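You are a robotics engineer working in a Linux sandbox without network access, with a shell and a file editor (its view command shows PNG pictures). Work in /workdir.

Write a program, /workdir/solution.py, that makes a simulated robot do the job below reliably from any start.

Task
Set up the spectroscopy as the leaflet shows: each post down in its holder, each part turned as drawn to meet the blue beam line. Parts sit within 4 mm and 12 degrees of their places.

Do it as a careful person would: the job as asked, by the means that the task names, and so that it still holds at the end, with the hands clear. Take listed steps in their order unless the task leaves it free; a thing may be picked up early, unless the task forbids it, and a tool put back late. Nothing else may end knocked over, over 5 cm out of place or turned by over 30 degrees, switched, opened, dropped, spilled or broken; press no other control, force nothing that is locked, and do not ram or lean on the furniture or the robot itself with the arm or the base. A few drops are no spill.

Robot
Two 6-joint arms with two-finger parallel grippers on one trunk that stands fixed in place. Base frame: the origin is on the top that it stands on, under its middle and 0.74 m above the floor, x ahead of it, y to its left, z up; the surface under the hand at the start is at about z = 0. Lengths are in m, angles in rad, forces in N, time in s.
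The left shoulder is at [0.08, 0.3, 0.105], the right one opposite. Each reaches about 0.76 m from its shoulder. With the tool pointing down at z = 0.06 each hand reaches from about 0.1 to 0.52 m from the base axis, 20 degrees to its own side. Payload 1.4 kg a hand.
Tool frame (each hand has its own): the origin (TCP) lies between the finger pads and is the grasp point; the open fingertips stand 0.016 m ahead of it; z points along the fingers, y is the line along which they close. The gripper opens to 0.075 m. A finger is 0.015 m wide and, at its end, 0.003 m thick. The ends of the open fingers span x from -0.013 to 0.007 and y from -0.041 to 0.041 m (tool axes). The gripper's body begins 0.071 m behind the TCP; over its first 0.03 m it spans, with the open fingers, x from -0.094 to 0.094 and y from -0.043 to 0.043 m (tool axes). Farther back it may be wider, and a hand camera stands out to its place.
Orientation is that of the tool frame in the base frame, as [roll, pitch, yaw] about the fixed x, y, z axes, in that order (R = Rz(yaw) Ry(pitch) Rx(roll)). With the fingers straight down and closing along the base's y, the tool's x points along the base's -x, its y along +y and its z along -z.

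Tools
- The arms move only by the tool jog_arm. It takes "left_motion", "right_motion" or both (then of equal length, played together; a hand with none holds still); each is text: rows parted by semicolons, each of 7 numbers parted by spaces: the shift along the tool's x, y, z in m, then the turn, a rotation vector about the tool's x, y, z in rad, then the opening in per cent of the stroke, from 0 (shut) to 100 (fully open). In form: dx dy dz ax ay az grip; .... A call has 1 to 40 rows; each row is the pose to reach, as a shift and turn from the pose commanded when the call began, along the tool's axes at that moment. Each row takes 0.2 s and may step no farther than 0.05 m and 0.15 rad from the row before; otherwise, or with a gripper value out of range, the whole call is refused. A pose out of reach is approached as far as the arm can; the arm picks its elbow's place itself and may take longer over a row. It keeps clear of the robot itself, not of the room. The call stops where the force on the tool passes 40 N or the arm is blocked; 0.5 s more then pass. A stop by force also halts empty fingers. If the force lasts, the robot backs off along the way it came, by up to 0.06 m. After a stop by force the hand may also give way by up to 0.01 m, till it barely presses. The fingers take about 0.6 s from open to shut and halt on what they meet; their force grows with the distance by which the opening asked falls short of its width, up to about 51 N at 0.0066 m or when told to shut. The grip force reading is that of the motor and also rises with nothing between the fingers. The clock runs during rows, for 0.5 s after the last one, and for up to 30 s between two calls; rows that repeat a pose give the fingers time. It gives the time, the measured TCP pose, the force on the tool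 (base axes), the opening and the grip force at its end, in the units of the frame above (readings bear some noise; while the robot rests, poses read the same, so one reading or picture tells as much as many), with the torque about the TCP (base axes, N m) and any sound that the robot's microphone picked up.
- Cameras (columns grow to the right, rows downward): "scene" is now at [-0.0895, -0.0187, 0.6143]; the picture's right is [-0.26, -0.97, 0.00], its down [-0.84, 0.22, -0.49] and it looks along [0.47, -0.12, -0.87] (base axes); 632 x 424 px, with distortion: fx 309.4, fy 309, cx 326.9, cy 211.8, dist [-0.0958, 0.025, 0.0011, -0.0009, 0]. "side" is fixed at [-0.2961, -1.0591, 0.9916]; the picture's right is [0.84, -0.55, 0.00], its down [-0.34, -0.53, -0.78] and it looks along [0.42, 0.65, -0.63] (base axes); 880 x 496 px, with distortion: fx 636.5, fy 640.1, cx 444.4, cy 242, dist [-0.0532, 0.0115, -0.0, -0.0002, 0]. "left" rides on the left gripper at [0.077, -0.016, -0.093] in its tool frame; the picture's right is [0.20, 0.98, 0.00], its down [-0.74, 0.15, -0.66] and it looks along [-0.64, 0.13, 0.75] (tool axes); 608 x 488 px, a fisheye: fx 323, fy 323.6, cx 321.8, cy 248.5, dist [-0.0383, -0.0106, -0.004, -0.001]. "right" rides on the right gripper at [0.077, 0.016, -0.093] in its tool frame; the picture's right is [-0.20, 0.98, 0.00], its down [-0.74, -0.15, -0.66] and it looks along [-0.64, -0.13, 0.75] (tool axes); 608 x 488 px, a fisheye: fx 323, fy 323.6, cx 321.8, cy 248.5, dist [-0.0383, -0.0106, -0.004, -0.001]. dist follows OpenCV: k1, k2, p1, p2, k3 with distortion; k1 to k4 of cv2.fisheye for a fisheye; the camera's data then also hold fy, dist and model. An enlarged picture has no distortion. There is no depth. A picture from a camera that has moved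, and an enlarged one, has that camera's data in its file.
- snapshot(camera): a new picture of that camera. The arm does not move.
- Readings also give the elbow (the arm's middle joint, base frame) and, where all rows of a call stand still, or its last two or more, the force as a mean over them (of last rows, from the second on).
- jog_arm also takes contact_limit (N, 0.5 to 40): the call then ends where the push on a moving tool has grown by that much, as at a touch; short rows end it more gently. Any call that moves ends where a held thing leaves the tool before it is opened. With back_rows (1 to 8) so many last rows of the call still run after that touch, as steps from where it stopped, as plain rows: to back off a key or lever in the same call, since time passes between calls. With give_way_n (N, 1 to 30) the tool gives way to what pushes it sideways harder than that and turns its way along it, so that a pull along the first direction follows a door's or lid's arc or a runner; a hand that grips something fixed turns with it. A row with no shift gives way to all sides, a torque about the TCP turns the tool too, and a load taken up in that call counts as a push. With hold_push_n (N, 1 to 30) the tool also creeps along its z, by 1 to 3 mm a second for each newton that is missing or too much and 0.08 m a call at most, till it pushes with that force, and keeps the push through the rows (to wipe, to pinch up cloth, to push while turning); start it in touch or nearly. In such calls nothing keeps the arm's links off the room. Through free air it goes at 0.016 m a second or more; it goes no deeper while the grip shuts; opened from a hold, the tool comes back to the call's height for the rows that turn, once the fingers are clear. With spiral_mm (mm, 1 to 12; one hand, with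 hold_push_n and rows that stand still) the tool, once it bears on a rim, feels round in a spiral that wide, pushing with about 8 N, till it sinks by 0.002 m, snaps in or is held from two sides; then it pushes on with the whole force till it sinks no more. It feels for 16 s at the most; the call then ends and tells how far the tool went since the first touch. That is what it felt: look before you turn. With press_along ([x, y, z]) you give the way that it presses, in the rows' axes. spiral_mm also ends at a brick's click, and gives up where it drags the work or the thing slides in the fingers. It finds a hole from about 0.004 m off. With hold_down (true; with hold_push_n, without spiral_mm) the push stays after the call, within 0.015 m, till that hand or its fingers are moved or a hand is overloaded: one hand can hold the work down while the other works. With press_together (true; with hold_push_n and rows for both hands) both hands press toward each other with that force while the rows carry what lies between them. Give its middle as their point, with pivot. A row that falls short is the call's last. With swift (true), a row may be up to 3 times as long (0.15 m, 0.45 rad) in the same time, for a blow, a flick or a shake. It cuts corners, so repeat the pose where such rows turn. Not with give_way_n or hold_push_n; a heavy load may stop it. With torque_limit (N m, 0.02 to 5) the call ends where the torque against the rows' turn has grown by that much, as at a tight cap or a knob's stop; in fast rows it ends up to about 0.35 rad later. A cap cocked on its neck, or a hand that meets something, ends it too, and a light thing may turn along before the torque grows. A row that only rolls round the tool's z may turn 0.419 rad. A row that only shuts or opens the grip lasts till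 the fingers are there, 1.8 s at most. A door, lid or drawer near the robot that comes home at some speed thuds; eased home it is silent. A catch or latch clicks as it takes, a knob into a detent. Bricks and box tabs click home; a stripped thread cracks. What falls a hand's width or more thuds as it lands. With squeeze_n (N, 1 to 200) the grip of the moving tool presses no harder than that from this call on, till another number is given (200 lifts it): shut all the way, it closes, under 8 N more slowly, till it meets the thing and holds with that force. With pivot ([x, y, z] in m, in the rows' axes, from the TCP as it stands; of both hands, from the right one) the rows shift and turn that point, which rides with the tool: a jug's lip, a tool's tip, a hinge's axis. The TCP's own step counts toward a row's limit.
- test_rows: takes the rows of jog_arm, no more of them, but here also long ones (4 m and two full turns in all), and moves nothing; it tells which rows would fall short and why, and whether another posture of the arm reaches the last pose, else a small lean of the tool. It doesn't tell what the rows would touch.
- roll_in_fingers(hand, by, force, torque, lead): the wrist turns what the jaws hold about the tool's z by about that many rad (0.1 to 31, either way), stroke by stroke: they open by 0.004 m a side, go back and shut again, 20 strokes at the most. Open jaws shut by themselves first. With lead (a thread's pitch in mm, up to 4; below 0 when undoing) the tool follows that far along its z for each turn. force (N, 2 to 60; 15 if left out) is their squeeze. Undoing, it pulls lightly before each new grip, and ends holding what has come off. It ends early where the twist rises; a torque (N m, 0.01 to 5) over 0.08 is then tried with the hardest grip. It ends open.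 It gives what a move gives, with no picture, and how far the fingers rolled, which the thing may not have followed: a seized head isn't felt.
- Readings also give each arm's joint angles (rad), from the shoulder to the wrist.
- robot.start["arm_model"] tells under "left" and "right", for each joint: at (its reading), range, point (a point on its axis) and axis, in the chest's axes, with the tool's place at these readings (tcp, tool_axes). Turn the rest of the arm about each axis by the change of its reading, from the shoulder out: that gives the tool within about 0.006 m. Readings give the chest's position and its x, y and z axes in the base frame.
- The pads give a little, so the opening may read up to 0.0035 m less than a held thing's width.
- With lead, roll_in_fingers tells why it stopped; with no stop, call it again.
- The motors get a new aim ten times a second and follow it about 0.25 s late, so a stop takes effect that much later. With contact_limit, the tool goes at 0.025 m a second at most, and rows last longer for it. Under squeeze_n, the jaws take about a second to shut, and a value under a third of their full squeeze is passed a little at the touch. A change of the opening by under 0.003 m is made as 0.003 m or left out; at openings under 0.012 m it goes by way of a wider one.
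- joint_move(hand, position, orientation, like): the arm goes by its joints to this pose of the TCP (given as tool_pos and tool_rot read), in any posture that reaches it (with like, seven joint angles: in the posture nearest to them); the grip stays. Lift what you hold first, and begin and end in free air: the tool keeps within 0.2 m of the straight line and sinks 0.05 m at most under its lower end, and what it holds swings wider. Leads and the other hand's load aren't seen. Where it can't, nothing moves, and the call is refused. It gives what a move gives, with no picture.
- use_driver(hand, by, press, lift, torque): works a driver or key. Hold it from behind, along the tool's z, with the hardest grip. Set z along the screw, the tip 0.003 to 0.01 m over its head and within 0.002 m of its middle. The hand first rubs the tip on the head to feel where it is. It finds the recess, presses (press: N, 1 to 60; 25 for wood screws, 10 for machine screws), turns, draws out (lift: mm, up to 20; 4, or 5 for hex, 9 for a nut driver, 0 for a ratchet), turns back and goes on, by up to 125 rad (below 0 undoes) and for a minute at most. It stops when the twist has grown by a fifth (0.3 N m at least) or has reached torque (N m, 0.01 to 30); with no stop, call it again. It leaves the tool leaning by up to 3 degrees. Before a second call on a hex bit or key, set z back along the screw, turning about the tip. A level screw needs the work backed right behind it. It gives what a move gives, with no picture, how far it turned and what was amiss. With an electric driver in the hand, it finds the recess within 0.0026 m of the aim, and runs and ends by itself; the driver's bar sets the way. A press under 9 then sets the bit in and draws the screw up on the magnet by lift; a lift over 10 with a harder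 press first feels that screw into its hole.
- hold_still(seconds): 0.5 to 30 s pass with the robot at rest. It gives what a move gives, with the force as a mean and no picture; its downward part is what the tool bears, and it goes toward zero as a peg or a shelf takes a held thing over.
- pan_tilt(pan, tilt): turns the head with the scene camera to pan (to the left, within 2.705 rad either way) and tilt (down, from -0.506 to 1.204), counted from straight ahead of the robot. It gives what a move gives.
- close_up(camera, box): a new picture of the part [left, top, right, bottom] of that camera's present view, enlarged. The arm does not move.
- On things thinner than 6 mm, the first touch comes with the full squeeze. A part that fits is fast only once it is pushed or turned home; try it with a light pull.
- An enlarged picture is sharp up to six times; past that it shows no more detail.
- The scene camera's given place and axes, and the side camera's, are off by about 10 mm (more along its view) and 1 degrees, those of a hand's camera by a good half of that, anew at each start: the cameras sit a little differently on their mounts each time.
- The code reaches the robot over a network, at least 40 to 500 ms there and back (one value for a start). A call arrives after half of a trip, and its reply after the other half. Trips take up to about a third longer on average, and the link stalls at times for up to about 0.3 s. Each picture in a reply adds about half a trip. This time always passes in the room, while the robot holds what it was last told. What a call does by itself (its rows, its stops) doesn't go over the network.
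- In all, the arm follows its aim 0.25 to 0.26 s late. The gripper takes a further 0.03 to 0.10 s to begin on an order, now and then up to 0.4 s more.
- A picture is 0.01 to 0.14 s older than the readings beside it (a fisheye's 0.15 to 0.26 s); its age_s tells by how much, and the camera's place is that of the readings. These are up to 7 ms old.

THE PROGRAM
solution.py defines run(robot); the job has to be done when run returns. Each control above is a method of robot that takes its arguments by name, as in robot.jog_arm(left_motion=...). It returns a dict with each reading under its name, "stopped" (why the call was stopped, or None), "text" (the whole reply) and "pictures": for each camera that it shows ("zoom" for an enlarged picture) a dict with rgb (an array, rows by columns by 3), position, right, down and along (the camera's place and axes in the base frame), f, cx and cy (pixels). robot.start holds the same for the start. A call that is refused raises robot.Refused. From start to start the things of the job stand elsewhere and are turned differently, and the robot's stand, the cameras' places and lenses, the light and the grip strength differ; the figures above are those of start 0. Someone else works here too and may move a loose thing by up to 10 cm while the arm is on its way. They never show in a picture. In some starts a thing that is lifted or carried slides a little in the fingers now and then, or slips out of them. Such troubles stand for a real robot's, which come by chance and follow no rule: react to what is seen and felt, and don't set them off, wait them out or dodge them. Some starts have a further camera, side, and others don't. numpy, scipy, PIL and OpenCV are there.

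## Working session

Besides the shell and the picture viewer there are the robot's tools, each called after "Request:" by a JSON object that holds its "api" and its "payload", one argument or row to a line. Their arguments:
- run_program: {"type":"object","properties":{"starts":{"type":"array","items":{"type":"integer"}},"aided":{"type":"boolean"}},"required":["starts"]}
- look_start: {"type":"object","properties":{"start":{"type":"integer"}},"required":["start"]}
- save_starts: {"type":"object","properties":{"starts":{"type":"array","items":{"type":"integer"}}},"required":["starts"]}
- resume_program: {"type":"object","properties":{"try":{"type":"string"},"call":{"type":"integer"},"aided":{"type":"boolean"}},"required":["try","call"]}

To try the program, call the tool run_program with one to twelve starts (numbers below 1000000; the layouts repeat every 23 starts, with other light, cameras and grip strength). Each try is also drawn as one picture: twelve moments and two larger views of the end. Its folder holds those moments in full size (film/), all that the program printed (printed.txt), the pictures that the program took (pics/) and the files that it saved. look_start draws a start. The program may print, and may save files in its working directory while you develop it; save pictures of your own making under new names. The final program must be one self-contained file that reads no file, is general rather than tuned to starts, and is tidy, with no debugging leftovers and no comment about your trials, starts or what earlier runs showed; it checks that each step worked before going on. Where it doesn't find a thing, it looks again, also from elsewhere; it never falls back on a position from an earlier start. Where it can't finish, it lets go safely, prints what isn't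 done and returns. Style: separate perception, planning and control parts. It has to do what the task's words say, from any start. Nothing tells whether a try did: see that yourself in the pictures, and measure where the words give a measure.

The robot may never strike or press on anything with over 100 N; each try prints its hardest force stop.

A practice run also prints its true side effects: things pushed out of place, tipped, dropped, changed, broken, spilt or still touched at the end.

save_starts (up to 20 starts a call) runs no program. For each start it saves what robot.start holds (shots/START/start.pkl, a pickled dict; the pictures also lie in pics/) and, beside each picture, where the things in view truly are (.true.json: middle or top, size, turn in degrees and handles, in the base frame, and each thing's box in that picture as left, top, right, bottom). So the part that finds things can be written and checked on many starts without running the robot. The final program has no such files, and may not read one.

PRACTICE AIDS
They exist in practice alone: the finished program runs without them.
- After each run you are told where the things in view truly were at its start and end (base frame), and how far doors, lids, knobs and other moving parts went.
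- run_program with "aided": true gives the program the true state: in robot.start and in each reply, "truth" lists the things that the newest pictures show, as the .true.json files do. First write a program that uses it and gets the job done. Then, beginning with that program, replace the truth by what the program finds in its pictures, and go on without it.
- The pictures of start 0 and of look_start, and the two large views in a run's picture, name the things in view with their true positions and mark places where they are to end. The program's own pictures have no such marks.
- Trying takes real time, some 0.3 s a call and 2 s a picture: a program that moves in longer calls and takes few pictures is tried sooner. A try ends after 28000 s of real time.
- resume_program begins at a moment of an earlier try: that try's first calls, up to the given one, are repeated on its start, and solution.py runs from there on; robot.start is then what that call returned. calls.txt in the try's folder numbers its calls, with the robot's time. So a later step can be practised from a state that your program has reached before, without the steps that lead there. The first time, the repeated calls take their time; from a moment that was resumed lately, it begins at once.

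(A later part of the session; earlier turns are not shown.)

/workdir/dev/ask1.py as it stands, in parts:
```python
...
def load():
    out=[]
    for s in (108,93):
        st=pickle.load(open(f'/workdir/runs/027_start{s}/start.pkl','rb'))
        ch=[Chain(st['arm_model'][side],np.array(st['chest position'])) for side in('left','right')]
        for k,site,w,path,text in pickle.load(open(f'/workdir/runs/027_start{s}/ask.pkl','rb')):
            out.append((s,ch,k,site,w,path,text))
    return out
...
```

View /workdir/pics/a.png

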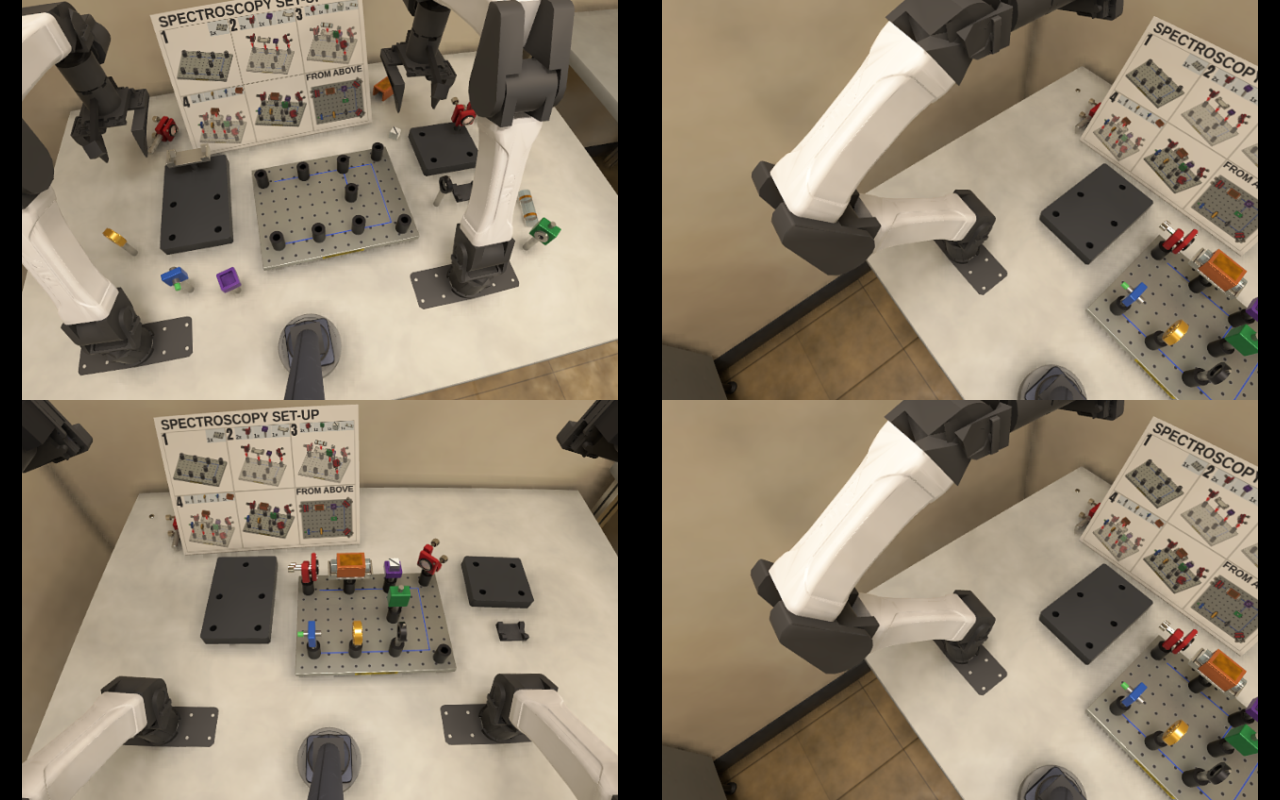

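```bash
cd /workdir; cat src/scout.py
```

```text
from goals import *
#--
# ======================================================================
# Control: moving about, and looking
# ======================================================================

HEAD_SWEEP = ((0.0, 0.0), (0.5, 0.32), (0.9, 0.64), (-0.5, -0.32), (-0.9, -0.64))
SEEN = 0.22


class Scout:
    """Takes the arms and the head round to build up and correct the picture of the table."""

    def __init__(self, robot):
        self.robot, self.head_error = robot, np.eye(4)
        self.arms = [Arm(robot, side) for side in ("left", "right")]
        self.world = World([arm.chain.base for arm in self.arms])
        self.random, self.missed, self.board_confirmed = np.random.default_rng(1), set(), False

    def other(self, arm):
        return self.arms[self.arms[0] is arm]

    def space(self, arm, ignored=(), carriers=()):
        return Space(self.world, arm, self.other(arm), ignored, carriers)

    def go(self, arm, q, carriers=()):
        """Takes an arm to the joint angles by a free path, with the other arm out of the way."""
        if q is not PARK:
            self.park(self.other(arm))
        for _ in range(3):
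            if arm.travel(self.space(arm, carriers=carriers).route(q, self.random), calm=q is not PARK):
                arm.correction = np.eye(4)
                return
            arm.check_hold()
        raise Trouble("the arm was stopped on its way")

    def tour(self, arm, target, distances, count):
        """Takes the hand's camera to viewpoints round a target; yields at each one that it gets to."""
        postures = self.space(arm).viewpoints(target, distances, count, self.random)
        while postures:
            try:
                self.go(arm, postures.pop(np.argmin(np.abs(np.array(postures) - arm.q).max(1))))
            except Trouble as trouble:
                if isinstance(trouble, Lost):
                    raise
                continue
            yield self.look(arm, target) if arm.model.calibrated else arm.look()

    def park(self, arm):
        if np.abs(arm.q - PARK).max() > 0.15:
            self.go(arm, PARK)

    def head_picture(self, points=None):
        """The scene camera's whole view, or the part of it that shows the points, enlarged."""
        if points is None:
            view = self.head_view = View(self.robot.snapshot(camera="scene")["pictures"]["scene"])
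        else:
            pixels, size = self.head_view.project(points), np.array(self.head_view.size)
            half = size * np.clip((np.ptp(pixels, axis=0) / size).max(), 1 / 6, 0.99) / 2
            middle = np.clip((pixels.min(0) + pixels.max(0)) / 2, half, size - half)
            box = [int(value) for value in np.r_[middle - half, middle + half]]
            view = View(self.robot.close_up(camera="scene", box=box)["pictures"]["zoom"])
        view.pose = view.stated @ self.head_error
        return view

    def head_standpoint(self, area):
        """Whole and enlarged views of an area from the head, with the robot's own parts that block them."""
        for arm in self.arms:
            self.park(arm)
        views, corners = [], np.array([(a * 0.13, b * 0.19, z) for a in SIGNS for b in SIGNS for z in (0, 0.1)])
        for pan, y in HEAD_SWEEP:
            if area[1][0] - 0.16 < y < area[1][1] + 0.16:
                self.robot.pan_tilt(pan=pan, tilt=1.0)
                views.append(self.head_picture())
                views += [self.head_picture(corners + (x, y, 0)) for x in (0.12, 0.34, 0.56)
                          if area[0][0] - 0.12 < x < area[0][1] + 0.12]
        return views, [np.concatenate([POLE_BALLS[:8]] + [arm.balls() for arm in self.arms])]

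    def hand_standpoint(self, arm, view):
        return [view], arm.fingers() + [np.r_[POLE_BALLS, self.other(arm).balls(), arm_balls(arm.chain, arm.q)[:13]]]

    def find_board(self, views, blockers, turns, area):
        score, board = find_fixture(views, BOARD, "black", turns, area, 9 * MM, blockers, 0.02)
        if score < 0.25:
            raise Trouble("the breadboard was not found")
        return board

    def survey(self):
        """Finds the board, calibrates the cameras and the arms on it, and finds everything else."""
        for arm in self.arms:
            for corners in ([arm.q - np.eye(6)[1] * 0.5, PARK], [PARK], [PARK]):
                if arm.travel(corners, calm=False):
                    break
        head = views, blockers = self.head_standpoint(self.world.area)
        board = self.find_board(views[::4], blockers, spins(60), ((0.1, 0.52), (-0.48, 0.48)))
        self.head_error, board = calibrate_head(views, board, blockers)
        self.world.put_board(board)
        find_fixtures(self.world, views, blockers[0])
        find_missing(self.world, [head], [head], 0, self.world.area)
        standpoints = [head]
        for arm in sorted(self.arms, key=lambda arm: -np.linalg.norm(arm.chain.base - board[:3, 3])):
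            standpoints += self.calibrate(arm)
        self.search(standpoints)
        self.world.trodden = [part.centre[:2] for part in self.world.parts]

    def calibrate(self, arm):
        """Looks at the board from several postures to learn the errors of an arm and its camera."""
        world, shots = self.world, []
        for _ in range(3):
            shots += [(view, arm.q) for view in self.tour(arm, world.board[:3, 3], (0.22, 0.32), 6)]
            if not shots:
                continue
            arm.model.camera = camera_from_fingers([shot[0] for shot in shots], arm.width, arm.model.stated_camera)
            arm.model.sightings = []
            for view, q in shots:
                view.pose = arm.model.tool(q) @ arm.model.camera
                if fit := sight_board(view, world.board, arm.fingers(arm.model.tool(q))):
                    arm.model.learn(q, world.board @ inverse(fit[0]), apply(world.board, fit[1]))
            if len(arm.model.sightings) >= 4:
                break
        else:
            raise Trouble(f"the {arm.side} arm could not be calibrated")
        trace('calibrated', arm)
        arm.model.calibrated = True
        for view, q in shots:
            view.pose = arm.model.tool(q) @ arm.model.camera
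        parked = np.r_[POLE_BALLS, self.other(arm).balls(PARK)]
        return [([view], arm.fingers(arm.model.tool(q)) + [parked]) for view, q in shots]

    def search(self, standpoints, near=()):
        """Looks for the missing parts: where they may be, then all over, and in more and more ways."""
        world, hints, visited = self.world, [], []
        for thoroughness in (0, 1):
            hints += find_missing(world, standpoints[:1], standpoints, thoroughness, world.area)
        sweep = [(arm.chain.base + (x, out * np.sign(arm.chain.base[1]), 0.03), 0.2)
                 for arm in sorted(self.arms, key=lambda arm: -np.abs(arm.q - PARK).max())
                 for x, out in ((0.12, 0.0), (0.1, 0.2), (0.45, 0.15), (0.48, -0.15))]
        spots = [(point, 0.13) for point in near]
        while missing_kinds(world) and len(visited) < 20:
            hints = [(score, part) for score, part in hints if part.kind in dict(missing_kinds(world))
                     and all(np.linalg.norm(part.centre - spot) > 0.03 for spot in visited)]
            score, part = max(hints, key=lambda hint: hint[0], default=(0, None))
            if not spots and not sweep and score < 0.08:
                break
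            spot, reach = (spots.pop() if spots else (part.centre, 0.04) if score > 0.08 + 0.02 * len(visited)
                           or not sweep else sweep.pop(0))
            visited.append(spot)
            arm = min(self.arms, key=lambda arm: np.linalg.norm(arm.chain.base - spot))
            fresh = [self.hand_standpoint(arm, view) for view in self.tour(arm, spot, (0.17, 0.28), 2)]
            standpoints += fresh
            for thoroughness in range(2 + (reach < 0.15)):
                hints += find_missing(world, fresh, standpoints, thoroughness, area_round(spot, reach, world.area))
        find_missing(world, standpoints[:1] + standpoints[:0:-2], standpoints, 2, world.area)
        trace('world', self, standpoints)

    def nearest_arm(self, point):
        """The arm to look at a point with: the nearer one, or the one that is out already."""
        return max(self.arms, key=lambda arm: min(np.abs(arm.q - PARK).max(), 0.2) - (arm.held is not None)
                   - np.linalg.norm(arm.chain.base - point))

    def find_near(self, part):
        """Looks from several sides at where a part was, and at its seat. Tells whether it is there."""
        world, arm = self.world, self.nearest_arm(part.centre)
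        views = [self.hand_standpoint(arm, view) for view in self.tour(arm, part.centre, (0.14, 0.2), 3)]
        starts = [part.pose] + [goal.pose for name in STEPS if name == part.kind.name and not part.kind.has_post
                                for goal in goals_of(world, name)[:1]]
        shift = 0.7 * MM if all(view.on_dots for (view,), _ in views) else 3 * MM
        world.parts.remove(part)
        finds = []
        for (view,), blockers in views:
            for start in starts:
                guess = Thing(part.shape, start, part.kind)
                guess.information = belief(start, 4 * MM, 0.1)[1]
                guess = refit(view, guess, world.things() + blockers, shift)[2]
                finds.append(credit(world, shaken(view, guess, world.things() + blockers)[1], views, shift))
        world.parts.append(part)
        share, weight, again = max(finds, key=lambda find: find[0], default=(0, 0, part))
        trace('review', part, again, share, weight)
        if share < SEEN + 0.03 or weight < 0.9:
            return False
        part.pose, part.information = again.pose, again.information
        set_line_right(world, part, views, shift)
        return True

    def find_again(self, gone):
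        """Looks for a part that is not where it was, and for any other that has left its place with it."""
        world = self.world
        if gone in self.on_board() and self.find_near(gone):
            return
        world.parts.remove(gone)
        head, doubted = self.head_standpoint(world.area), [gone]
        for part in [part for part in world.parts if not part.held]:
            share, weight, _ = credit(world, part, [head])
            if weight > 0.5 and share < 0.12:
                world.parts.remove(part)
                doubted.append(part)
        self.search([head], [part.centre * (1, 1, 0) + 0.03 * Z for part in doubted])
        for part in doubted[1:]:
            if part.kind in dict(missing_kinds(world)) and not overlaps(world, part, world.parts):
                world.parts.append(part)

    def look_again(self, parts, mistrusting):
        """Checks parts from near by, and searches for what is missing; if mistrusting, also for more of their kind."""
        world, gone = self.world, [part for part in parts if not self.find_near(part)]
        world.parts, world.doubted = [part for part in world.parts if part not in gone], parts * mistrusting
        try:
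            if missing_kinds(world):
                self.search([self.head_standpoint(world.area)], [part.centre for part in gone])
        finally:
            world.doubted = []

    def find_board_again(self):
        """Finds the board anew from the head. If it has moved, the parts on it have gone along."""
        world, before, self.board_confirmed = self.world, self.world.board, True
        views, blockers = self.head_standpoint(area_round(before[:3, 3], 0.15))
        turns = [before[:3, :3] @ turn(Z * angle) for angle in np.arange(-0.8, 0.81, 0.1)]
        seen = self.find_board(views, blockers, turns, area_round(before[:3, 3], 0.13))
        fits = [(view, sight_board(view, seen, blockers)) for view in views if view.lens]
        boards = [flattened(view.pose @ fit[0]) for view, fit in fits if fit]
        trace('boards', [gap(board, before) for board in boards])
        if boards and all(np.any(np.array(gap(board, before)) > (4 * MM, 0.02)) for board in boards):
            for part in self.on_board():
                part.pose = boards[0] @ inverse(before) @ part.pose
            world.put_board(boards[0])

    def on_board(self):
        back = inverse(self.world.board)
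        return [part for part in self.world.parts
                if not part.held and np.all(np.abs(apply(back, part.centre)[:2]) < PLATE.high[:2])]

    def look(self, arm, point, learning=False):
        """A picture from the hand. Dots of the board near the point correct the hand's pose."""
        view, board = arm.look(), self.world.board
        near = np.linalg.norm((point - board[:3, 3])[:2]) < 0.2
        fit = fit_dots(view, board, 6 * MM, 5, (3 * MM, 0.004)) if near else None
        if fit:
            camera = board @ inverse(fit[0])
            if learning:
                arm.model.learn(arm.q, camera, apply(board, fit[1]))
            trace('dots', arm, camera, point)
            arm.correction = camera @ inverse(arm.model.tool(arm.q) @ arm.model.camera)
            view.pose = camera
        view.on_dots = bool(fit)
        return view

    def check_board(self, arm, view):
        """Raises BoardInDoubt if a picture from the hand shows neither dots nor holders where they should be."""
        if view.on_dots or self.board_confirmed:
            return
        things = self.world.things() + arm.fingers()
        sights = np.array([likeness(view, HOLDER, holder.pose, [thing for thing in things if thing is not holder])
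                           for holder in self.world.holders])
        scores = sights[sights[:, 1] > 0.4, 0]
        trace('holders', view.on_dots, scores)
        if len(scores) > 1 and scores.max() < 0.25:
            raise BoardInDoubt("the breadboard is not seen where it was")

    def inspect(self, arm, part, shift):
        """Fits a part and its neighbours anew from the hand. Where no dots tell the hand's pose, they do."""
        world, view = self.world, self.look(arm, part.centre)
        blockers, settled = self.hand_standpoint(arm, view)[1], self.on_board()
        if part in settled:
            self.check_board(arm, view)
        set_line_right(world, part, [([view], blockers)], shift)
        near = [thing for thing in world.parts + world.stands if thing is part or thing not in settled
                and np.linalg.norm(thing.centre - part.centre) < 0.07 + thing.shape.radius + part.shape.radius]
        fits = {thing: refit(view, thing, world.things(but=[thing]) + blockers,
                             0.7 * MM if view.on_dots and thing in settled else shift) for thing in near}
        moves = [again.centre - thing.centre for thing, (score, in_sight, again) in fits.items()
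                 if score > 0.3 and in_sight > 0.4]
        back = pose(-np.median(moves, axis=0) if moves and not view.on_dots else 0)
        trace('registered', back, len(moves))
        arm.correction, view.pose = back @ arm.correction, back @ view.pose
        for thing in sorted(set(near) - set(world.stands), key=lambda thing: thing is not part):
            score, in_sight, again = fits[thing]
            again.pose = back @ again.pose
            if thing is part:
                others = world.things(but=[part]) + blockers
                score, again = shaken(view, again, others) if score < 0.35 else (score, again)
                score, again = rolled(world, view, score, again, others)
            if thing not in settled and (score < 0.33 if thing is part else score < 0.1 and in_sight > 0.7):
                elsewhere = self.seek_nearby(view, thing, blockers)
                near_by = gap(elsewhere[1].pose, again.pose)[0] < thing.shape.radius
                score, again = elsewhere if elsewhere[0] > score + (0.05 if near_by else 0.2) else (score, again)
            trace('update' if thing is part or gap(again.pose, thing.pose)[0] > 0.01 else 'skip', view, thing, again, score, in_sight)
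            if score > (SEEN if thing is part else 0.3) and (thing is part or in_sight > 0.4):
                thing.pose, thing.information = again.pose, again.information
            elif thing is part or (score < 0.1 and in_sight > 0.7 and thing.kind not in self.missed):
                self.missed.add(thing.kind)
                raise Lost(thing, "is not where it was")

    def seek_nearby(self, view, part, blockers):
        """The best score of a part round where it was, lessened for being only one view's, and the part there."""
        world, finds = self.world, [(0.0, part)]
        world.parts.remove(part)
        for thoroughness in (0, 1):
            found = search_parts(world, [view], part.kind, 1, blockers, area_round(part.centre, 0.12), thoroughness)
            finds += [(0.85 * score, grounded(world, again)) for score, again in found[:1]
                      if score > 0.35 + 0.12 * thoroughness]
            if finds[-1][0] > 0.42:
                break
        world.parts.append(part)
        return max(finds, key=lambda find: find[0])

    def review(self):
        """Looks at the parts on the board from several sides, and notes how each one stands."""
        world, arm, standpoints = self.world, self.nearest_arm(self.world.board[:3, 3]), []
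        for view in self.tour(arm, world.board[:3, 3] + 0.07 * Z, (0.19, 0.26), 4):
            self.check_board(arm, view)
            standpoints.append(self.hand_standpoint(arm, view))
        for part in self.on_board():
            part.information, part.seen_in = seated_information(part), None
            set_line_right(world, part, standpoints, 0.7 * MM)
            share, weight, again = credit(world, part, standpoints, 0.7 * MM)
            trace('review', part, again, share, weight)
            if weight > 1.5 and share < 0.12:
                return self.find_again(part)
            part.pose = again.pose
            if weight < 1.2 and not world.riders(part):
                self.find_near(part)
```

```bash
cd /workdir; cat src/world.py
```

```text
from search import *
#--
# ======================================================================
# Perception, part 4: what stands on the table, and where
# ======================================================================

LEVELS = (0.0, IN_STAND, ON_CELL_REST, 12 * MM, BOARD_TOP, 26 * MM, HOLDER_FLOOR)
SURE, BORNE_OUT = 0.48, 0.29


class World:
    def __init__(self, feet):
        self.feet = [Thing(ARM_FOOT, pose(foot), halo=5 * MM) for foot in feet]
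        self.plate, self.holders, self.stands, self.leaflet, self.parts = None, [], [], [], []
        self.area, self.ends = ((-0.1, 0.72), (-0.8, 0.8)), (-0.8, 0.8)
        self.trodden, self.foreseen, self.doubted = [], [], []

    @property
    def board(self):
        return self.plate.pose

    def put_board(self, where):
        self.plate = Thing(PLATE, where)
        self.holders = [Thing(HOLDER, where @ pose((*seat, 0))) for seat in HOLDERS]

    def things(self, but=()):
        fixtures = ([self.plate] if self.plate else []) + self.holders + self.stands + self.leaflet + self.feet
        return [thing for thing in fixtures + self.parts + self.foreseen if thing not in but]

    def under(self, part):
        """The things that a part lies on or in."""
        foot = part.centre * (1, 1, 0) + Z * lowest(part.shape, part.pose)
        return [thing for thing in self.things(but=[part]) if thing.centre[2] < part.centre[2]
                and thing.shape.distances(apply(inverse(thing.pose), foot[None]))[0] < 4 * MM]

    def riders(self, part):
        """The parts that lie on a part."""
        return [other for other in self.parts if not (part.held or other.held or other.kind.has_post)
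                and part in self.under(other)]

    def levels(self, kind, where):
        """Heights on which a part in about this pose could rest."""
        centre, on_post = apply(where, kind.shape.centre_of_mass), kind.has_post and where[2, 2] > 0.95
        for support in [self.plate] + self.stands:
            if np.all(np.abs(apply(inverse(support.pose), centre)[:2]) < support.shape.high[:2]):
                levels = [support.shape.high[2]]
                if support is self.plate:
                    near = min(np.linalg.norm((holder.pose - where)[:2, 3]) for holder in self.holders) < 12 * MM
                    return [HOLDER_FLOOR] if near and on_post else levels
                if support.shape is CELL_REST:
                    return [ON_CELL_REST] if kind.name == "cell" else levels
                return levels + [IN_STAND] * bool(on_post)
        return [0.0]


def lowest(shape, where):
    return apply(where, shape.corners)[:, 2].min()


def grid_over(area, step):
    (x0, x1), (y0, y1) = area
    return np.reshape([(x, y, 0) for x in np.arange(x0 + step / 2, x1 + step / 2, step)
                       for y in np.arange(y0 + step / 2, y1 + step / 2, step)], (-1, 3))


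def area_round(point, reach, within=((-1, 1), (-1, 1))):
    return [(max(value - reach, low), min(value + reach, high)) for value, (low, high) in zip(point, within)]


def best_views(views, points, radius):
    """For each point the number of the view that shows its surroundings best, or -1."""
    rooms = []
    for view in views:
        pixels, scale = view.project(points), view.scale(points)
        room = np.minimum(pixels, view.size - pixels).min(1) / scale
        rooms.append(np.where(room > 0, np.minimum(room / radius, 1) ** 2 * scale + room, 0))
    return np.where(np.max(rooms, axis=0) > 0, np.argmax(rooms, axis=0), -1)


def guesses_in(views, shape, paint, turns, area, grain, blockers, twins, count):
    """The likeliest poses of a shape in an area of the table, each with the view that shows it best."""
    spots = grid_over(area, 14 * grain)
    height = np.mean([(rotation @ shape.middle)[2] - lowest(shape, pose(rotation=rotation)) for rotation in turns])
    numbers, guesses = best_views(views, spots + height * Z, shape.radius + 7 * grain), []
    for number, view in enumerate(views):
        own = spots[numbers == number]
        if len(own):
            own = own[shows_paint(view, paint, own + height * Z, 7 * grain + 0.5 * shape.radius)]
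            for spot in own[~hidden(view, own + (height + 0.04) * Z, blockers)]:
                for first in range(0, len(turns), 100):
                    guesses += scan(view, shape, turns[first:first + 100], spot, grain)
    guesses = [where for _, where in best_guesses(guesses, shape, twins, count)]
    middles = np.reshape([apply(where, shape.middle) for where in guesses], (-1, 3))
    return [(views[n], where) for n, where in zip(best_views(views, middles, shape.radius), guesses) if n >= 0]


def find_fixture(views, shape, paint, turns, area, grain, blockers, slack):
    """Score and pose of something that stands flat on the table."""
    found = [(0.0, None)]
    for view, where in guesses_in(views, shape, paint, turns, area, grain, [], [np.eye(4)], 5):
        flat = belief(where, (0.03, 0.03, slack), (slack, slack, 0.5))
        where = fit_pose(view, shape, where, [flat], blockers, 1.4 * grain)[0]
        found.append((likeness(view, shape, where, blockers)[0], where))
    return max(found, key=lambda pair: pair[0])


def flattened(where):
    return pose(where[:3, 3] * (1, 1, 0), turn(Z * heading(where)))


def ball_clouds(balls):
    return [ball[:3] + ball[3] * np.r_[SLAB_NORMALS, -SLAB_NORMALS] for ball in balls]


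def find_table_end(views, middle, sign):
    """The y of the table's left (1) or right (-1) end: the first line across it at which it gets darker."""
    ys = middle + sign * np.arange(0.45, 0.7, 0.005)
    points = np.array([[(x, y, 0) for x in np.arange(0.25, 0.66, 0.02)] for y in ys])
    view = min((view for view in views if view.lens),
               key=lambda view: np.linalg.norm(view.project(points.mean((0, 1))) - view.centre))
    light = sample(view.rgb, view.project(points.reshape(-1, 3))).sum(1).reshape(len(ys), -1) + 1.0
    return next(iter(ys[2:-2][(light[4:] < 0.88 * light[:-4]).mean(1) > 0.55]), ys[-1])


def find_fixtures(world, views, robot_balls):
    """Finds the leaflet, the table's ends and the stands, which the hands have to keep clear of."""
    turns = [turn(Z * angle) for angle in np.arange(-0.3, 0.31, 0.05)]
    back_of_table = (0.47, 0.7), (-0.55, 0.55)
    score, where = find_fixture(views, LEAFLET, None, turns, back_of_table, 9 * MM, [robot_balls], 2 * MM)
    world.leaflet = [Thing(LEAFLET, flattened(where))] if score > 0.1 else []
    world.area = area_round(where[:3, 3], 0.62, world.area) if world.leaflet else world.area
    world.ends = [find_table_end(views, np.mean(world.area[1]), sign) for sign in SIGNS]
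    world.stands = []
    for shape in STANDS:
        things, grain = world.things(), max(3 * MM, shape.radius / 18)
        for view in views:
            view.leave_out(ball_clouds(robot_balls) + [cloud for thing in things for cloud in thing.clouds()])
        looks = [(shape, "black")] + [(LOADED_CELL_REST, "gold")] * (shape is CELL_REST)
        score, where = max((find_fixture(views, *look, spins(30, np.pi), ((0.05, 0.68), world.area[1]), grain,
                                         things + [robot_balls], 2 * MM) for look in looks), key=lambda find: find[0])
        trace('fixture', score, where)
        if score > 0.1:
            world.stands.append(Thing(shape, flattened(where)))


def settle_guess(world, view, kind, where, blockers):
    """Fits a guessed pose on each level that could bear it. Gives the best score and the part."""
    shape, eye, fits = kind.shape, view.pose[:3, 3], []
    ray = eye - apply(where, shape.middle)

    def rated(fitted):
        score, in_sight = likeness(view, shape, fitted, blockers)
        return score * ramp(in_sight, 0.1, 0.45)

    starts = [(level, shifted(where, ray * (level - lowest(shape, where)) / ray[2])) for level in LEVELS]
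    starts = [start for level, start in starts if np.abs(np.subtract(world.levels(kind, start), level)).min() < 1e-4]
    for start in starts or [where]:
        fit = fit_pose(view, shape, start, [belief(start, (0.01, 0.01, 1.5 * MM), (0.02, 0.02, 0.3))], blockers)
        fits.append((rated(fit[0]), *fit))
    best = max(fits, key=lambda fit: fit[0])
    if best[0] > 0.08:
        fit = fit_pose(view, shape, best[1], [belief(best[1], (0.01, 0.01, 5 * MM), 0.25)], blockers, 6 * MM)
        best = max(best, (0.88 * rated(fit[0]), *fit), key=lambda fit: fit[0])
    part = Thing(shape, best[1], kind)
    part.information, part.seen_in = best[2], view
    return best[0], part


def rolled(world, view, score, part, blockers):
    """A score and its part; or better ones, if it is the jacket, which looks much alike on each long side."""
    if part.kind.name != "jacket" or not 0.12 < score < 0.6:
        return score, part
    starts = [pose(part.centre, turn(Z * heading(part.pose)) @ turn(Y * pitch) @ turn(X * k * np.pi / 2))
              @ pose(-part.shape.middle) for pitch in (0, -0.4, 0.4) for k in range(4)]
    best = max((settle_guess(world, view, part.kind, start, blockers) for start in starts), key=lambda find: find[0])
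    return best if best[0] > score + 0.05 else (score, part)


def overlaps(world, part, parts):
    """Whether a part would stand where one of the parts or something else is."""
    points, upright = apply(part.pose, part.shape.skin[::5]), part.kind.has_post and part.pose[2, 2] > 0.95
    solids = [(other, -MM) for other in parts + world.feet + ([] if upright else world.stands + world.holders)]
    return (any(np.linalg.norm(part.centre - other.centre) < 0.4 * min(part.shape.radius, other.shape.radius)
                for other in parts)
            or any((other.shape.distances(apply(inverse(other.pose), points)) < least).mean() > 0.1
                   for other, least in solids + [(leaflet, 2 * MM) for leaflet in world.leaflet]))


def turns_of(kind, thoroughness):
    """Orientations to try: the usual ways to stand, then the other ways, then any."""
    if thoroughness < 2:
        rests = kind.other_rests if thoroughness else kind.usual_rests
    else:
        heights = 1 - (2 * np.arange(40) + 1) / 40
        rests = [turn_between(np.r_[np.sqrt(1 - h * h) * np.array([np.cos(2.4 * k), np.sin(2.4 * k)]), h], Z)
                 for k, h in enumerate(heights)]
    count = 16 if thoroughness == 2 else 28
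    return [spin @ rest for rest in rests
            for spin in (spins(count // kind.fold, 2 * np.pi / kind.fold) if abs(rest[2, 2]) > 0.99 else spins(count))]


def search_parts(world, views, kind, wanted, blockers, area, thoroughness):
    """Scored finds of a kind of part that are not among the world's parts yet, the best first."""
    turns, things = turns_of(kind, thoroughness), world.things()
    if not turns:
        return []
    lookalikes = world.parts + (world.holders + world.feet if kind.paint in (None, "black") else [])
    clouds = [cloud for thing in lookalikes for cloud in thing.clouds()]
    for blocker in blockers:
        clouds += blocker.clouds() if isinstance(blocker, Thing) else ball_clouds(blocker)
    for view in views:
        view.leave_out(clouds)
    guesses = guesses_in(views, kind.shape, kind.paint, turns, area, 3 * MM, world.leaflet, kind.symmetries,
                         3 + 3 * wanted + 4 * thoroughness)
    blockers, finds = things + blockers, []
    fits = [rolled(world, view, *settle_guess(world, view, kind, where, blockers), blockers) for view, where in guesses]
    for score, part in sorted(fits, key=lambda find: -find[0]):
        if not overlaps(world, part, world.parts + [other for _, other in finds]):
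            finds.append((score, part))
    return finds


def grounded(world, part):
    """The part, set on the level that it nearly rests on. Its height is then well known."""
    drops = lowest(part.shape, part.pose) - np.array(world.levels(part.kind, part.pose))
    drop = min(drops, key=abs)
    if abs(drop) < 4 * MM and (part.kind.has_post or part.centre[2] < 0.07):
        part.pose = shifted(part.pose, -Z * drop)
        part.information = part.information + np.diag([0, 0, (0.4 * MM) ** -2, 0, 0, 0])
    return part


def loosened(information, shift):
    """What is known of a pose, for a camera that may be off by shift. Its height is better known than that."""
    spreads = np.array([shift, shift, 0.3 * MM + 0.3 * shift, 0.006, 0.006, 0.006])
    return np.linalg.inv(np.linalg.inv(information + np.eye(6)) + np.diag(spreads ** 2))


def seated_information(part):
    """What is known of a part's pose from its being in its seat: little of its height and its turn."""
    play = (0.5 * MM, 0.012) if part.kind.has_post else (2 * MM, 0.08)
    return belief(part.pose, (play[0], play[0], 4 * MM), (play[1], play[1], 0.15))[1]


def refit(view, part, blockers, shift):
    """Fits a part anew in another picture, whose camera may be off by shift.

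    Gives the score, the share in sight and the part as it is seen now."""
    expected = (part.pose, loosened(part.information, shift))
    again, reach = Thing(part.shape, part.pose, part.kind), max(2 * shift + MM, 4 * MM)
    again.pose, again.information = fit_pose(view, part.shape, part.pose, [expected], blockers, reach)
    return *likeness(view, part.shape, again.pose, blockers), again


def shaken(view, part, blockers):
    """A part fitted anew that may lie shifted or tilted: its score, and the part as it is seen now."""
    nudges = np.r_[np.eye(6), -np.eye(6)] * np.repeat([6 * MM, 0.2], 3)
    middle = pose(part.shape.middle)
    starts = [part.pose @ middle @ nudge(vector) @ inverse(middle) for vector in nudges]
    again = Thing(part.shape, part.pose, part.kind)
    rival = rival_fit(view, part.shape, part.pose, starts, belief(part.pose, 7 * MM, 0.2), blockers)
    again.pose, again.information = rival or (part.pose, part.information)
    return likeness(view, part.shape, again.pose, blockers)[0], again


def line_evidence(view, where, blockers):
    """Above 0 if a picture shows the black line on the cube's top, below 0 if it shows none; 0 if it can't tell."""
    points = apply(where, np.array([[(along + aside, aside - along, 20) for along in np.linspace(-6, 6, 13)]
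                                    for aside in (-2.8, 2.8, -1, -0.5, 0, 0.5, 1)]) * MM)
    seen = ~hidden(view, points.reshape(-1, 3), blockers).reshape(7, -1).any(0)
    slant = unit(view.pose[:3, 3] - points[4, 6]) @ where[:3, 2]
    if seen.sum() < 6 or slant < 0.3 or slant * view.scale(points[4, 6]) < 600:
        return 0.0
    light = sample(view.rgb, view.project(points[:, seen])).sum(-1) + 1.0
    return np.median(1 - light[2:].min(0) / light[:2].min(0)) - 0.25


def set_line_right(world, part, standpoints, shift):
    """If the part is the cube, which may have tumbled, finds the face and the diagonal that its line is on."""
    if part.kind.name != "cube":
        return
    merits = 0.12 * np.eye(len(CUBE_TURNS))[0]
    for (view,), blockers in standpoints:
        blockers = world.things(but=[part]) + blockers
        score, _, again = refit(view, part, blockers, shift)
        merits += [line_evidence(view, again.pose @ other, blockers) * (score > 0.15) for other in CUBE_TURNS]
    trace('line', merits)
    part.pose = part.pose @ CUBE_TURNS[np.argmax(merits)]


def missing_kinds(world):
    """How many of each kind of part are not known, coloured kinds first, as they are easiest to tell."""
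    kinds = sorted(KINDS.values(), key=lambda kind: kind.paint in (None, "black"))
    known = [part.kind for part in world.parts if part not in world.doubted]
    counts = [sum(step[0] is kind for step in STEPS.values()) - known.count(kind) for kind in kinds]
    return [(kind, count) for kind, count in zip(kinds, counts) if count > 0]


def credit(world, part, standpoints, shift=3 * MM):
    """How well the standpoints with the best sight of a part bear it out, how many they count for, and the
    part as they show it together.

    A standpoint is a list of views from one place, with what blocks their sight."""
    sights = []
    for views, blockers in standpoints:
        number = best_views(views, part.centre[None], part.shape.radius)[0]
        if number >= 0 and views[number].scale(part.centre) > 550:
            view, blockers = views[number], world.things(but=[part]) + blockers
            open_share = 1 - hidden(view, apply(part.pose, part.shape.hull_points[::4]), blockers).mean()
            sights.append((open_share * view.scale(part.centre), view, blockers))
    total, weights, telling = 0.0, 0.0, []
    for _, view, blockers in sorted(sights, key=lambda sight: -sight[0])[:5]:
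        score, in_sight, _ = refit(view, part, blockers, shift)
        weight = ramp(in_sight, 0.25, 0.8) * ramp(view.scale(part.centre), 400, 1200)
        total, weights = total + weight * score, weights + weight
        telling += [(weight * score, view, blockers)] * bool(view is not part.seen_in and weight * score > 0.2)
    for _, view, blockers in sorted(telling, key=lambda sight: sight[0]):
        part = refit(view, part, blockers, shift)[2]
    return total / (weights + 0.25), weights, part


def find_missing(world, searched, standpoints, thoroughness, area):
    """Adds the missing parts that one view shows beyond doubt, or that several agree on.

    Gives the scored finds that remain in doubt."""
    doubtful = []
    for views, blockers in searched:
        for kind, count in missing_kinds(world):
            finds = search_parts(world, views, kind, count, blockers, area, thoroughness)[:count + 2]
            for score, part in (find for find in finds if count and find[0] > 0.13):
                share, weight, again = credit(world, part, standpoints)
                trace('cand', kind.name, thoroughness, score, share, weight, part)
                if (share > BORNE_OUT and weight > 1.5) or (score > SURE and not thoroughness and share > 0.2):
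                    world.parts.append(grounded(world, again))
                    count -= 1
                else:
                    doubtful.append((max(share, 0.6 * score) / (1 + thoroughness), part))
    return doubtful
```

```bash
cd /workdir; ls runs/037_start180/pics | head -12; grep -n "pan_tilt" runs/037_start180/calls.txt | awk '{print $1,$2}' | tr '\n' ';' | cut -c1-2500; echo; ls runs/037_start180/pics | grep scene | grep png | tr '\n' ' '; cat runs/037_start180/pics/004_scene.json 2>/dev/null
```

```text
000_left.json
000_left.png
000_right.json
000_right.png
000_scene.json
000_scene.png
000_side.json
000_side.png
006_scene.json
006_scene.png
007_zoom.json
007_zoom.png
3:3 11.9;8:8 15.2;13:13 18.3;18:18 22.2;23:23 25.4;89:89 166.9;94:94 170.2;99:99 173.3;104:104 177.1;109:109 180.2;309:309 707.9;314:314 711.1;319:319 714.2;324:324 718.0;329:329 721.2;699:699 1456.8;704:704 1460.0;709:709 1463.1;714:714 1466.9;719:719 1470.0;844:844 1749.5;849:849 1752.7;854:854 1755.9;859:859 1759.7;864:864 1762.8;937:937 1930.9;942:942 1934.1;947:947 1937.3;952:952 1941.1;957:957 1944.2;1373:1373 2817.8;1378:1378 2821.1;1383:1383 2824.3;1388:1388 2828.0;1393:1393 2831.2;1468:1468 3011.0;1473:1473 3014.2;1478:1478 3017.4;1483:1483 3021.3;1488:1488 3024.4;1586:1586 3255.7;1591:1591 3258.9;1596:1596 3262.1;1601:1601 3265.9;1606:1606 3269.1;1676:1676 3434.6;1681:1681 3437.9;1686:1686 3441.0;1691:1691 3444.9;1696:1696 3448.0;

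000_scene.png 006_scene.png 011_scene.png 016_scene.png 021_scene.png 026_scene.png 1000_scene.png 1005_scene.png 1010_scene.png 1015_scene.png 107_scene.png 112_scene.png 117_scene.png 122_scene.png 127_scene.png 1438_scene.png 1443_scene.png 1448_scene.png 1453_scene.png 1458_scene.png 1534_scene.png 1539_scene.png 1544_scene.png 1549_scene.png 1554_scene.png 1653_scene.png 1658_scene.png 1663_scene.png 1668_scene.png 1673_scene.png 1743_scene.png 1748_scene.png 1753_scene.png 1758_scene.png 1763_scene.png 350_scene.png 355_scene.png 360_scene.png 365_scene.png 370_scene.png 753_scene.png 758_scene.png 763_scene.png 768_scene.png 773_scene.png 901_scene.png 906_scene.png 911_scene.png 916_scene.png 921_scene.png 995_scene.png 
```

```bash
cd /workdir; python3 -c "
from PIL import Image
ims=[Image.open('runs/037_start180/pics/%s_scene.png'%n).convert('RGB') for n in ['006','107','350','753','901','1438']]
w,h=ims[0].size
o=Image.new('RGB',(2*w,3*h))
for k,i in enumerate(ims): o.paste(i,((k%2)*w,(k//2)*h))
o.save('pics/a.png')
"
```

```text
(no output)
```

View /workdir/pics/a.png

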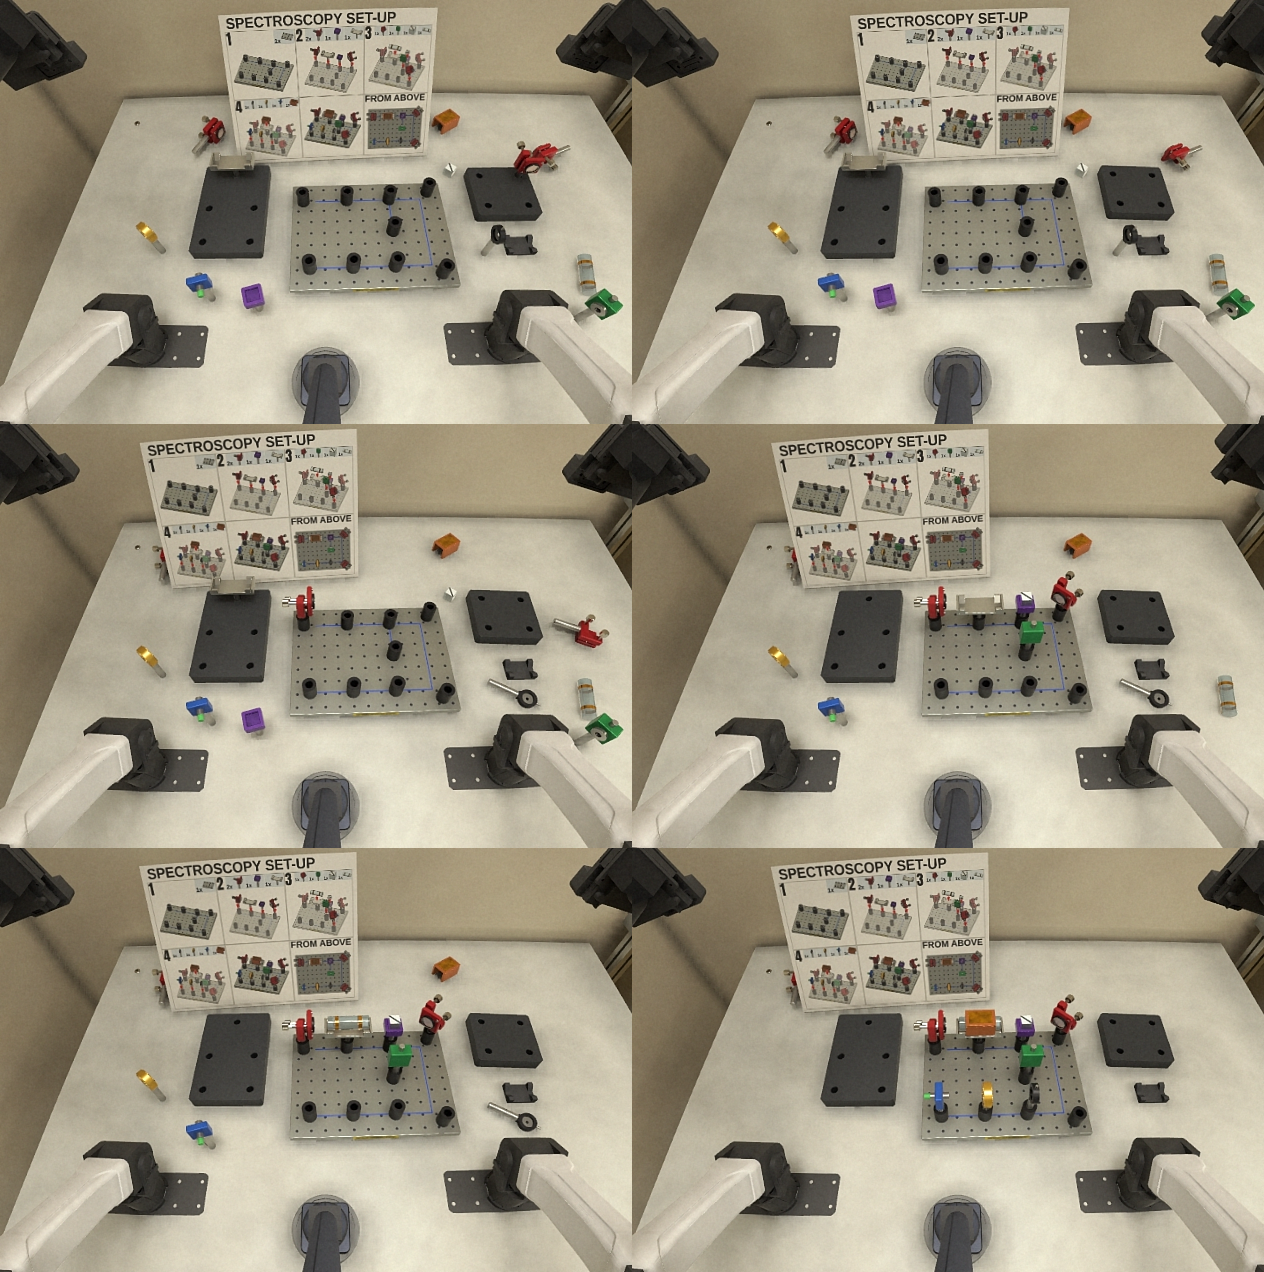

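```bash
cd /workdir; sed -n '113,312p' runs/037_start180/calls.txt | awk '{printf "%s %s %s; ", $1,$2,$4}' | cut -c1-6000; echo; python3 - <<'E'
import glob,json,os
for n in range(128,352):
    for f in glob.glob('runs/037_start180/pics/%03d_*.json'%n):
        d=json.load(open(f))
        print(os.path.basename(f), [round(v,3) for v in d['position']], [round(v,2) for v in d['along']], d.get('time'))
E
```

```text
113 181.7 close_up; 114 185.0 test_rows; 115 190.4 jog_arm; 116 190.7 snapshot; 117 191.1 test_rows; 118 197.9 jog_arm; 119 200.7 jog_arm; 120 200.9 snapshot; 121 211.3 test_rows; 122 215.0 jog_arm; 123 215.3 snapshot; 124 215.7 test_rows; 125 221.9 jog_arm; 126 222.2 snapshot; 127 226.0 test_rows; 128 231.2 jog_arm; 129 231.4 snapshot; 130 231.9 test_rows; 131 238.7 jog_arm; 132 242.5 jog_arm; 133 242.8 snapshot; 134 246.9 test_rows; 135 253.3 jog_arm; 136 253.6 snapshot; 137 254.0 test_rows; 138 260.8 jog_arm; 139 263.0 jog_arm; 140 263.2 snapshot; 141 268.8 test_rows; 142 273.6 jog_arm; 143 273.9 snapshot; 144 274.3 test_rows; 145 281.2 jog_arm; 146 285.4 jog_arm; 147 285.6 snapshot; 148 288.7 test_rows; 149 295.5 jog_arm; 150 297.0 jog_arm; 151 297.3 test_rows; 152 302.5 jog_arm; 153 302.8 snapshot; 154 303.2 test_rows; 155 303.5 test_rows; 156 303.8 test_rows; 157 310.7 jog_arm; 158 315.4 jog_arm; 159 315.7 snapshot; 160 316.4 test_rows; 161 321.1 jog_arm; 162 321.4 snapshot; 163 321.9 test_rows; 164 327.4 jog_arm; 165 327.7 snapshot; 166 328.8 test_rows; 167 335.6 jog_arm; 168 338.2 jog_arm; 169 338.5 snapshot; 170 338.9 test_rows; 171 345.7 jog_arm; 172 349.7 jog_arm; 173 349.9 snapshot; 174 353.7 test_rows; 175 357.9 jog_arm; 176 358.1 snapshot; 177 358.6 test_rows; 178 365.3 jog_arm; 179 367.5 jog_arm; 180 367.8 snapshot; 181 371.6 test_rows; 182 376.5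 jog_arm; 183 376.8 snapshot; 184 377.2 test_rows; 185 384.0 jog_arm; 186 385.4 jog_arm; 187 385.6 snapshot; 188 388.3 test_rows; 189 394.7 jog_arm; 190 395.0 test_rows; 191 400.4 jog_arm; 192 400.7 snapshot; 193 401.1 test_rows; 194 407.9 jog_arm; 195 411.2 jog_arm; 196 411.5 snapshot; 197 416.1 test_rows; 198 419.5 jog_arm; 199 419.7 snapshot; 200 420.2 test_rows; 201 427.2 jog_arm; 202 430.6 jog_arm; 203 430.8 snapshot; 204 434.6 test_rows; 205 434.8 test_rows; 206 441.1 jog_arm; 207 441.3 snapshot; 208 441.8 test_rows; 209 448.6 jog_arm; 210 451.4 jog_arm; 211 451.7 snapshot; 212 455.4 test_rows; 213 458.8 jog_arm; 214 459.0 snapshot; 215 459.5 test_rows; 216 466.3 jog_arm; 217 470.1 jog_arm; 218 470.3 snapshot; 219 473.9 test_rows; 220 478.5 jog_arm; 221 478.7 snapshot; 222 479.2 test_rows; 223 485.9 jog_arm; 224 489.9 jog_arm; 225 490.2 snapshot; 226 496.9 test_rows; 227 499.8 jog_arm; 228 500.1 snapshot; 229 500.5 test_rows; 230 507.3 jog_arm; 231 510.9 jog_arm; 232 511.2 snapshot; 233 515.6 test_rows; 234 519.5 jog_arm; 235 519.8 snapshot; 236 520.2 test_rows; 237 527.0 jog_arm; 238 531.4 jog_arm; 239 531.6 snapshot; 240 563.4 jog_arm; 241 563.7 test_rows; 242 564.0 test_rows; 243 569.2 jog_arm; 244 569.4 snapshot; 245 569.9 test_rows; 246 570.2 test_rows; 247 572.6 jog_arm; 248 575.0 jog_arm; 249 575.2 snapshot; 250 575.7 test_rows; 251 579.3 jog_arm; 252 580.8 jog_arm; 253 581.7 jog_arm; 254 584.9 jog_arm; 255 585.2 snapshot; 256 586.2 test_rows; 257 586.5 test_rows; 258 586.8 test_rows; 259 587.1 test_rows; 260 594.1 jog_arm; 261 599.7 jog_arm; 262 600.0 snapshot; 263 603.4 jog_arm; 264 603.6 snapshot; 265 606.7 jog_arm; 266 609.1 jog_arm; 267 611.5 jog_arm; 268 613.9 jog_arm; 269 616.3 jog_arm; 270 618.6 jog_arm; 271 621.0 jog_arm; 272 623.8 jog_arm; 273 625.8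 jog_arm; 274 628.6 jog_arm; 275 628.9 snapshot; 276 631.9 jog_arm; 277 634.3 jog_arm; 278 636.8 jog_arm; 279 639.2 jog_arm; 280 641.5 jog_arm; 281 643.9 jog_arm; 282 646.7 jog_arm; 283 648.7 jog_arm; 284 651.7 jog_arm; 285 651.9 snapshot; 286 655.1 jog_arm; 287 657.5 jog_arm; 288 659.9 jog_arm; 289 662.3 jog_arm; 290 664.6 jog_arm; 291 667.0 jog_arm; 292 669.8 jog_arm; 293 672.2 jog_arm; 294 676.0 jog_arm; 295 678.2 jog_arm; 296 680.4 jog_arm; 297 681.3 jog_arm; 298 682.7 jog_arm; 299 686.3 jog_arm; 300 686.5 snapshot; 301 688.8 jog_arm; 302 689.1 test_rows; 303 694.1 jog_arm; 304 694.4 test_rows; 305 699.8 jog_arm; 306 700.0 snapshot; 307 702.0 test_rows; 308 706.0 jog_arm; 309 707.9 pan_tilt; 310 708.1 snapshot; 311 708.5 close_up; 312 708.9 close_up; 

128_zoom.json [-0.112, -0.061, 0.619] [0.34, -0.42, -0.84] None
129_zoom.json [-0.112, -0.061, 0.619] [0.34, -0.42, -0.84] None
130_zoom.json [-0.112, -0.061, 0.619] [0.34, -0.42, -0.84] None
134_right.json [0.347, -0.432, 0.302] [0.32, 0.18, -0.93] None
139_right.json [0.278, -0.341, 0.328] [0.27, -0.48, -0.83] None
143_right.json [0.321, -0.315, 0.285] [-0.28, -0.15, -0.95] None
146_right.json [0.13, -0.252, 0.258] [0.76, -0.32, -0.57] None
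150_right.json [0.011, -0.419, 0.267] [0.75, -0.23, -0.61] None
155_right.json [0.142, -0.559, 0.346] [-0.28, 0.14, -0.95] None
159_right.json [0.34, -0.292, 0.232] [0.6, -0.7, -0.38] None
163_right.json [0.408, -0.509, 0.298] [0.49, 0.17, -0.85] None
167_right.json [0.473, -0.164, 0.297] [0.22, 0.28, -0.94] None
172_right.json [0.306, -0.183, 0.33] [0.56, -0.09, -0.82] None
179_left.json [0.251, 0.361, 0.32] [0.23, -0.43, -0.87] None
185_left.json [0.223, 0.274, 0.291] [-0.1, 0.65, -0.75] None
189_left.json [0.108, 0.313, 0.234] [0.52, 0.68, -0.52] None
192_left.json [0.06, 0.471, 0.312] [0.99, -0.09, -0.13] None
197_left.json [0.316, 0.428, 0.265] [0.63, -0.43, -0.65] None
201_left.json [0.462, 0.316, 0.29] [-0.22, 0.45, -0.87] None
205_left.json [0.461, 0.199, 0.276] [0.31, 0.69, -0.66] None
209_left.json [0.266, 0.366, 0.264] [0.75, -0.43, -0.51] None
212_left.json [0.418, 0.292, 0.248] [0.48, -0.64, -0.6] None
217_left.json [0.268, 0.068, 0.233] [0.72, 0.61, -0.32] None
223_right.json [0.427, -0.255, 0.31] [-0.01, 0.54, -0.84] None
227_right.json [0.353, -0.111, 0.297] [0.71, -0.19, -0.67] None
230_right.json [0.33, -0.145, 0.291] [0.42, -0.33, -0.84] None
235_right.json [0.436, -0.12, 0.288] [0.35, 0.52, -0.78] None
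239_right.json [0.439, -0.577, 0.223] [0.77, 0.34, -0.54] None
244_right.json [0.517, -0.448, 0.319] [0.25, -0.62, -0.75] None
247_right.json [0.57, -0.431, 0.311] [-0.06, -0.48, -0.87] None
251_right.json [0.525, -0.454, 0.291] [0.6, 0.18, -0.78] None
255_right.json [0.27, -0.416, 0.296] [0.32, 0.38, -0.87] None
259_right.json [0.359, -0.34, 0.383] [-0.05, -0.22, -0.97] None
262_right.json [0.338, -0.357, 0.338] [-0.09, -0.18, -0.98] None
267_right.json [0.257, -0.36, 0.29] [0.48, 0.32, -0.82] None
270_right.json [0.308, -0.407, 0.32] [0.27, 0.32, -0.91] None
274_right.json [0.266, -0.349, 0.294] [-0.08, -0.61, -0.78] None
280_right.json [0.395, -0.327, 0.085] [0.26, -0.96, -0.05] None
285_right.json [0.394, -0.325, 0.083] [0.25, -0.97, -0.05] None
291_right.json [0.402, -0.347, 0.08] [0.25, -0.97, -0.08] None
299_right.json [0.301, 0.036, 0.286] [0.11, 0.08, -0.99] None
301_right.json [0.3, 0.035, 0.287] [0.11, 0.1, -0.99] None
313_right.json [0.295, 0.036, 0.287] [0.11, 0.1, -0.99] None
323_right.json [0.298, 0.037, 0.287] [0.11, 0.1, -0.99] None
339_right.json [0.27, 0.034, 0.288] [0.14, 0.13, -0.98] None
346_left.json [0.384, 0.302, 0.185] [0.15, -0.85, -0.51] None
350_scene.json [-0.082, 0.0, 0.619] [0.54, 0.0, -0.84] None
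351_zoom.json [-0.082, 0.0, 0.619] [0.54, 0.0, -0.84] None
```

```bash
cd /workdir; python3 -c "
from PIL import Image, ImageDraw
import glob
ns=[159,167,172,179,192,197,201,205,209,212,217,223,227,230,235,346]
o=Image.new('RGB',(4*400,4*321))
for k,n in enumerate(ns):
    f=glob.glob('runs/037_start180/pics/%03d_*.png'%n)[0]
    i=Image.open(f).convert('RGB').resize((400,321)); ImageDraw.Draw(i).text((5,5),str(n),fill=(255,255,0))
    o.paste(i,((k%4)*400,(k//4)*321))
o.save('pics/a.png')
"
```

```text
(no output)
```

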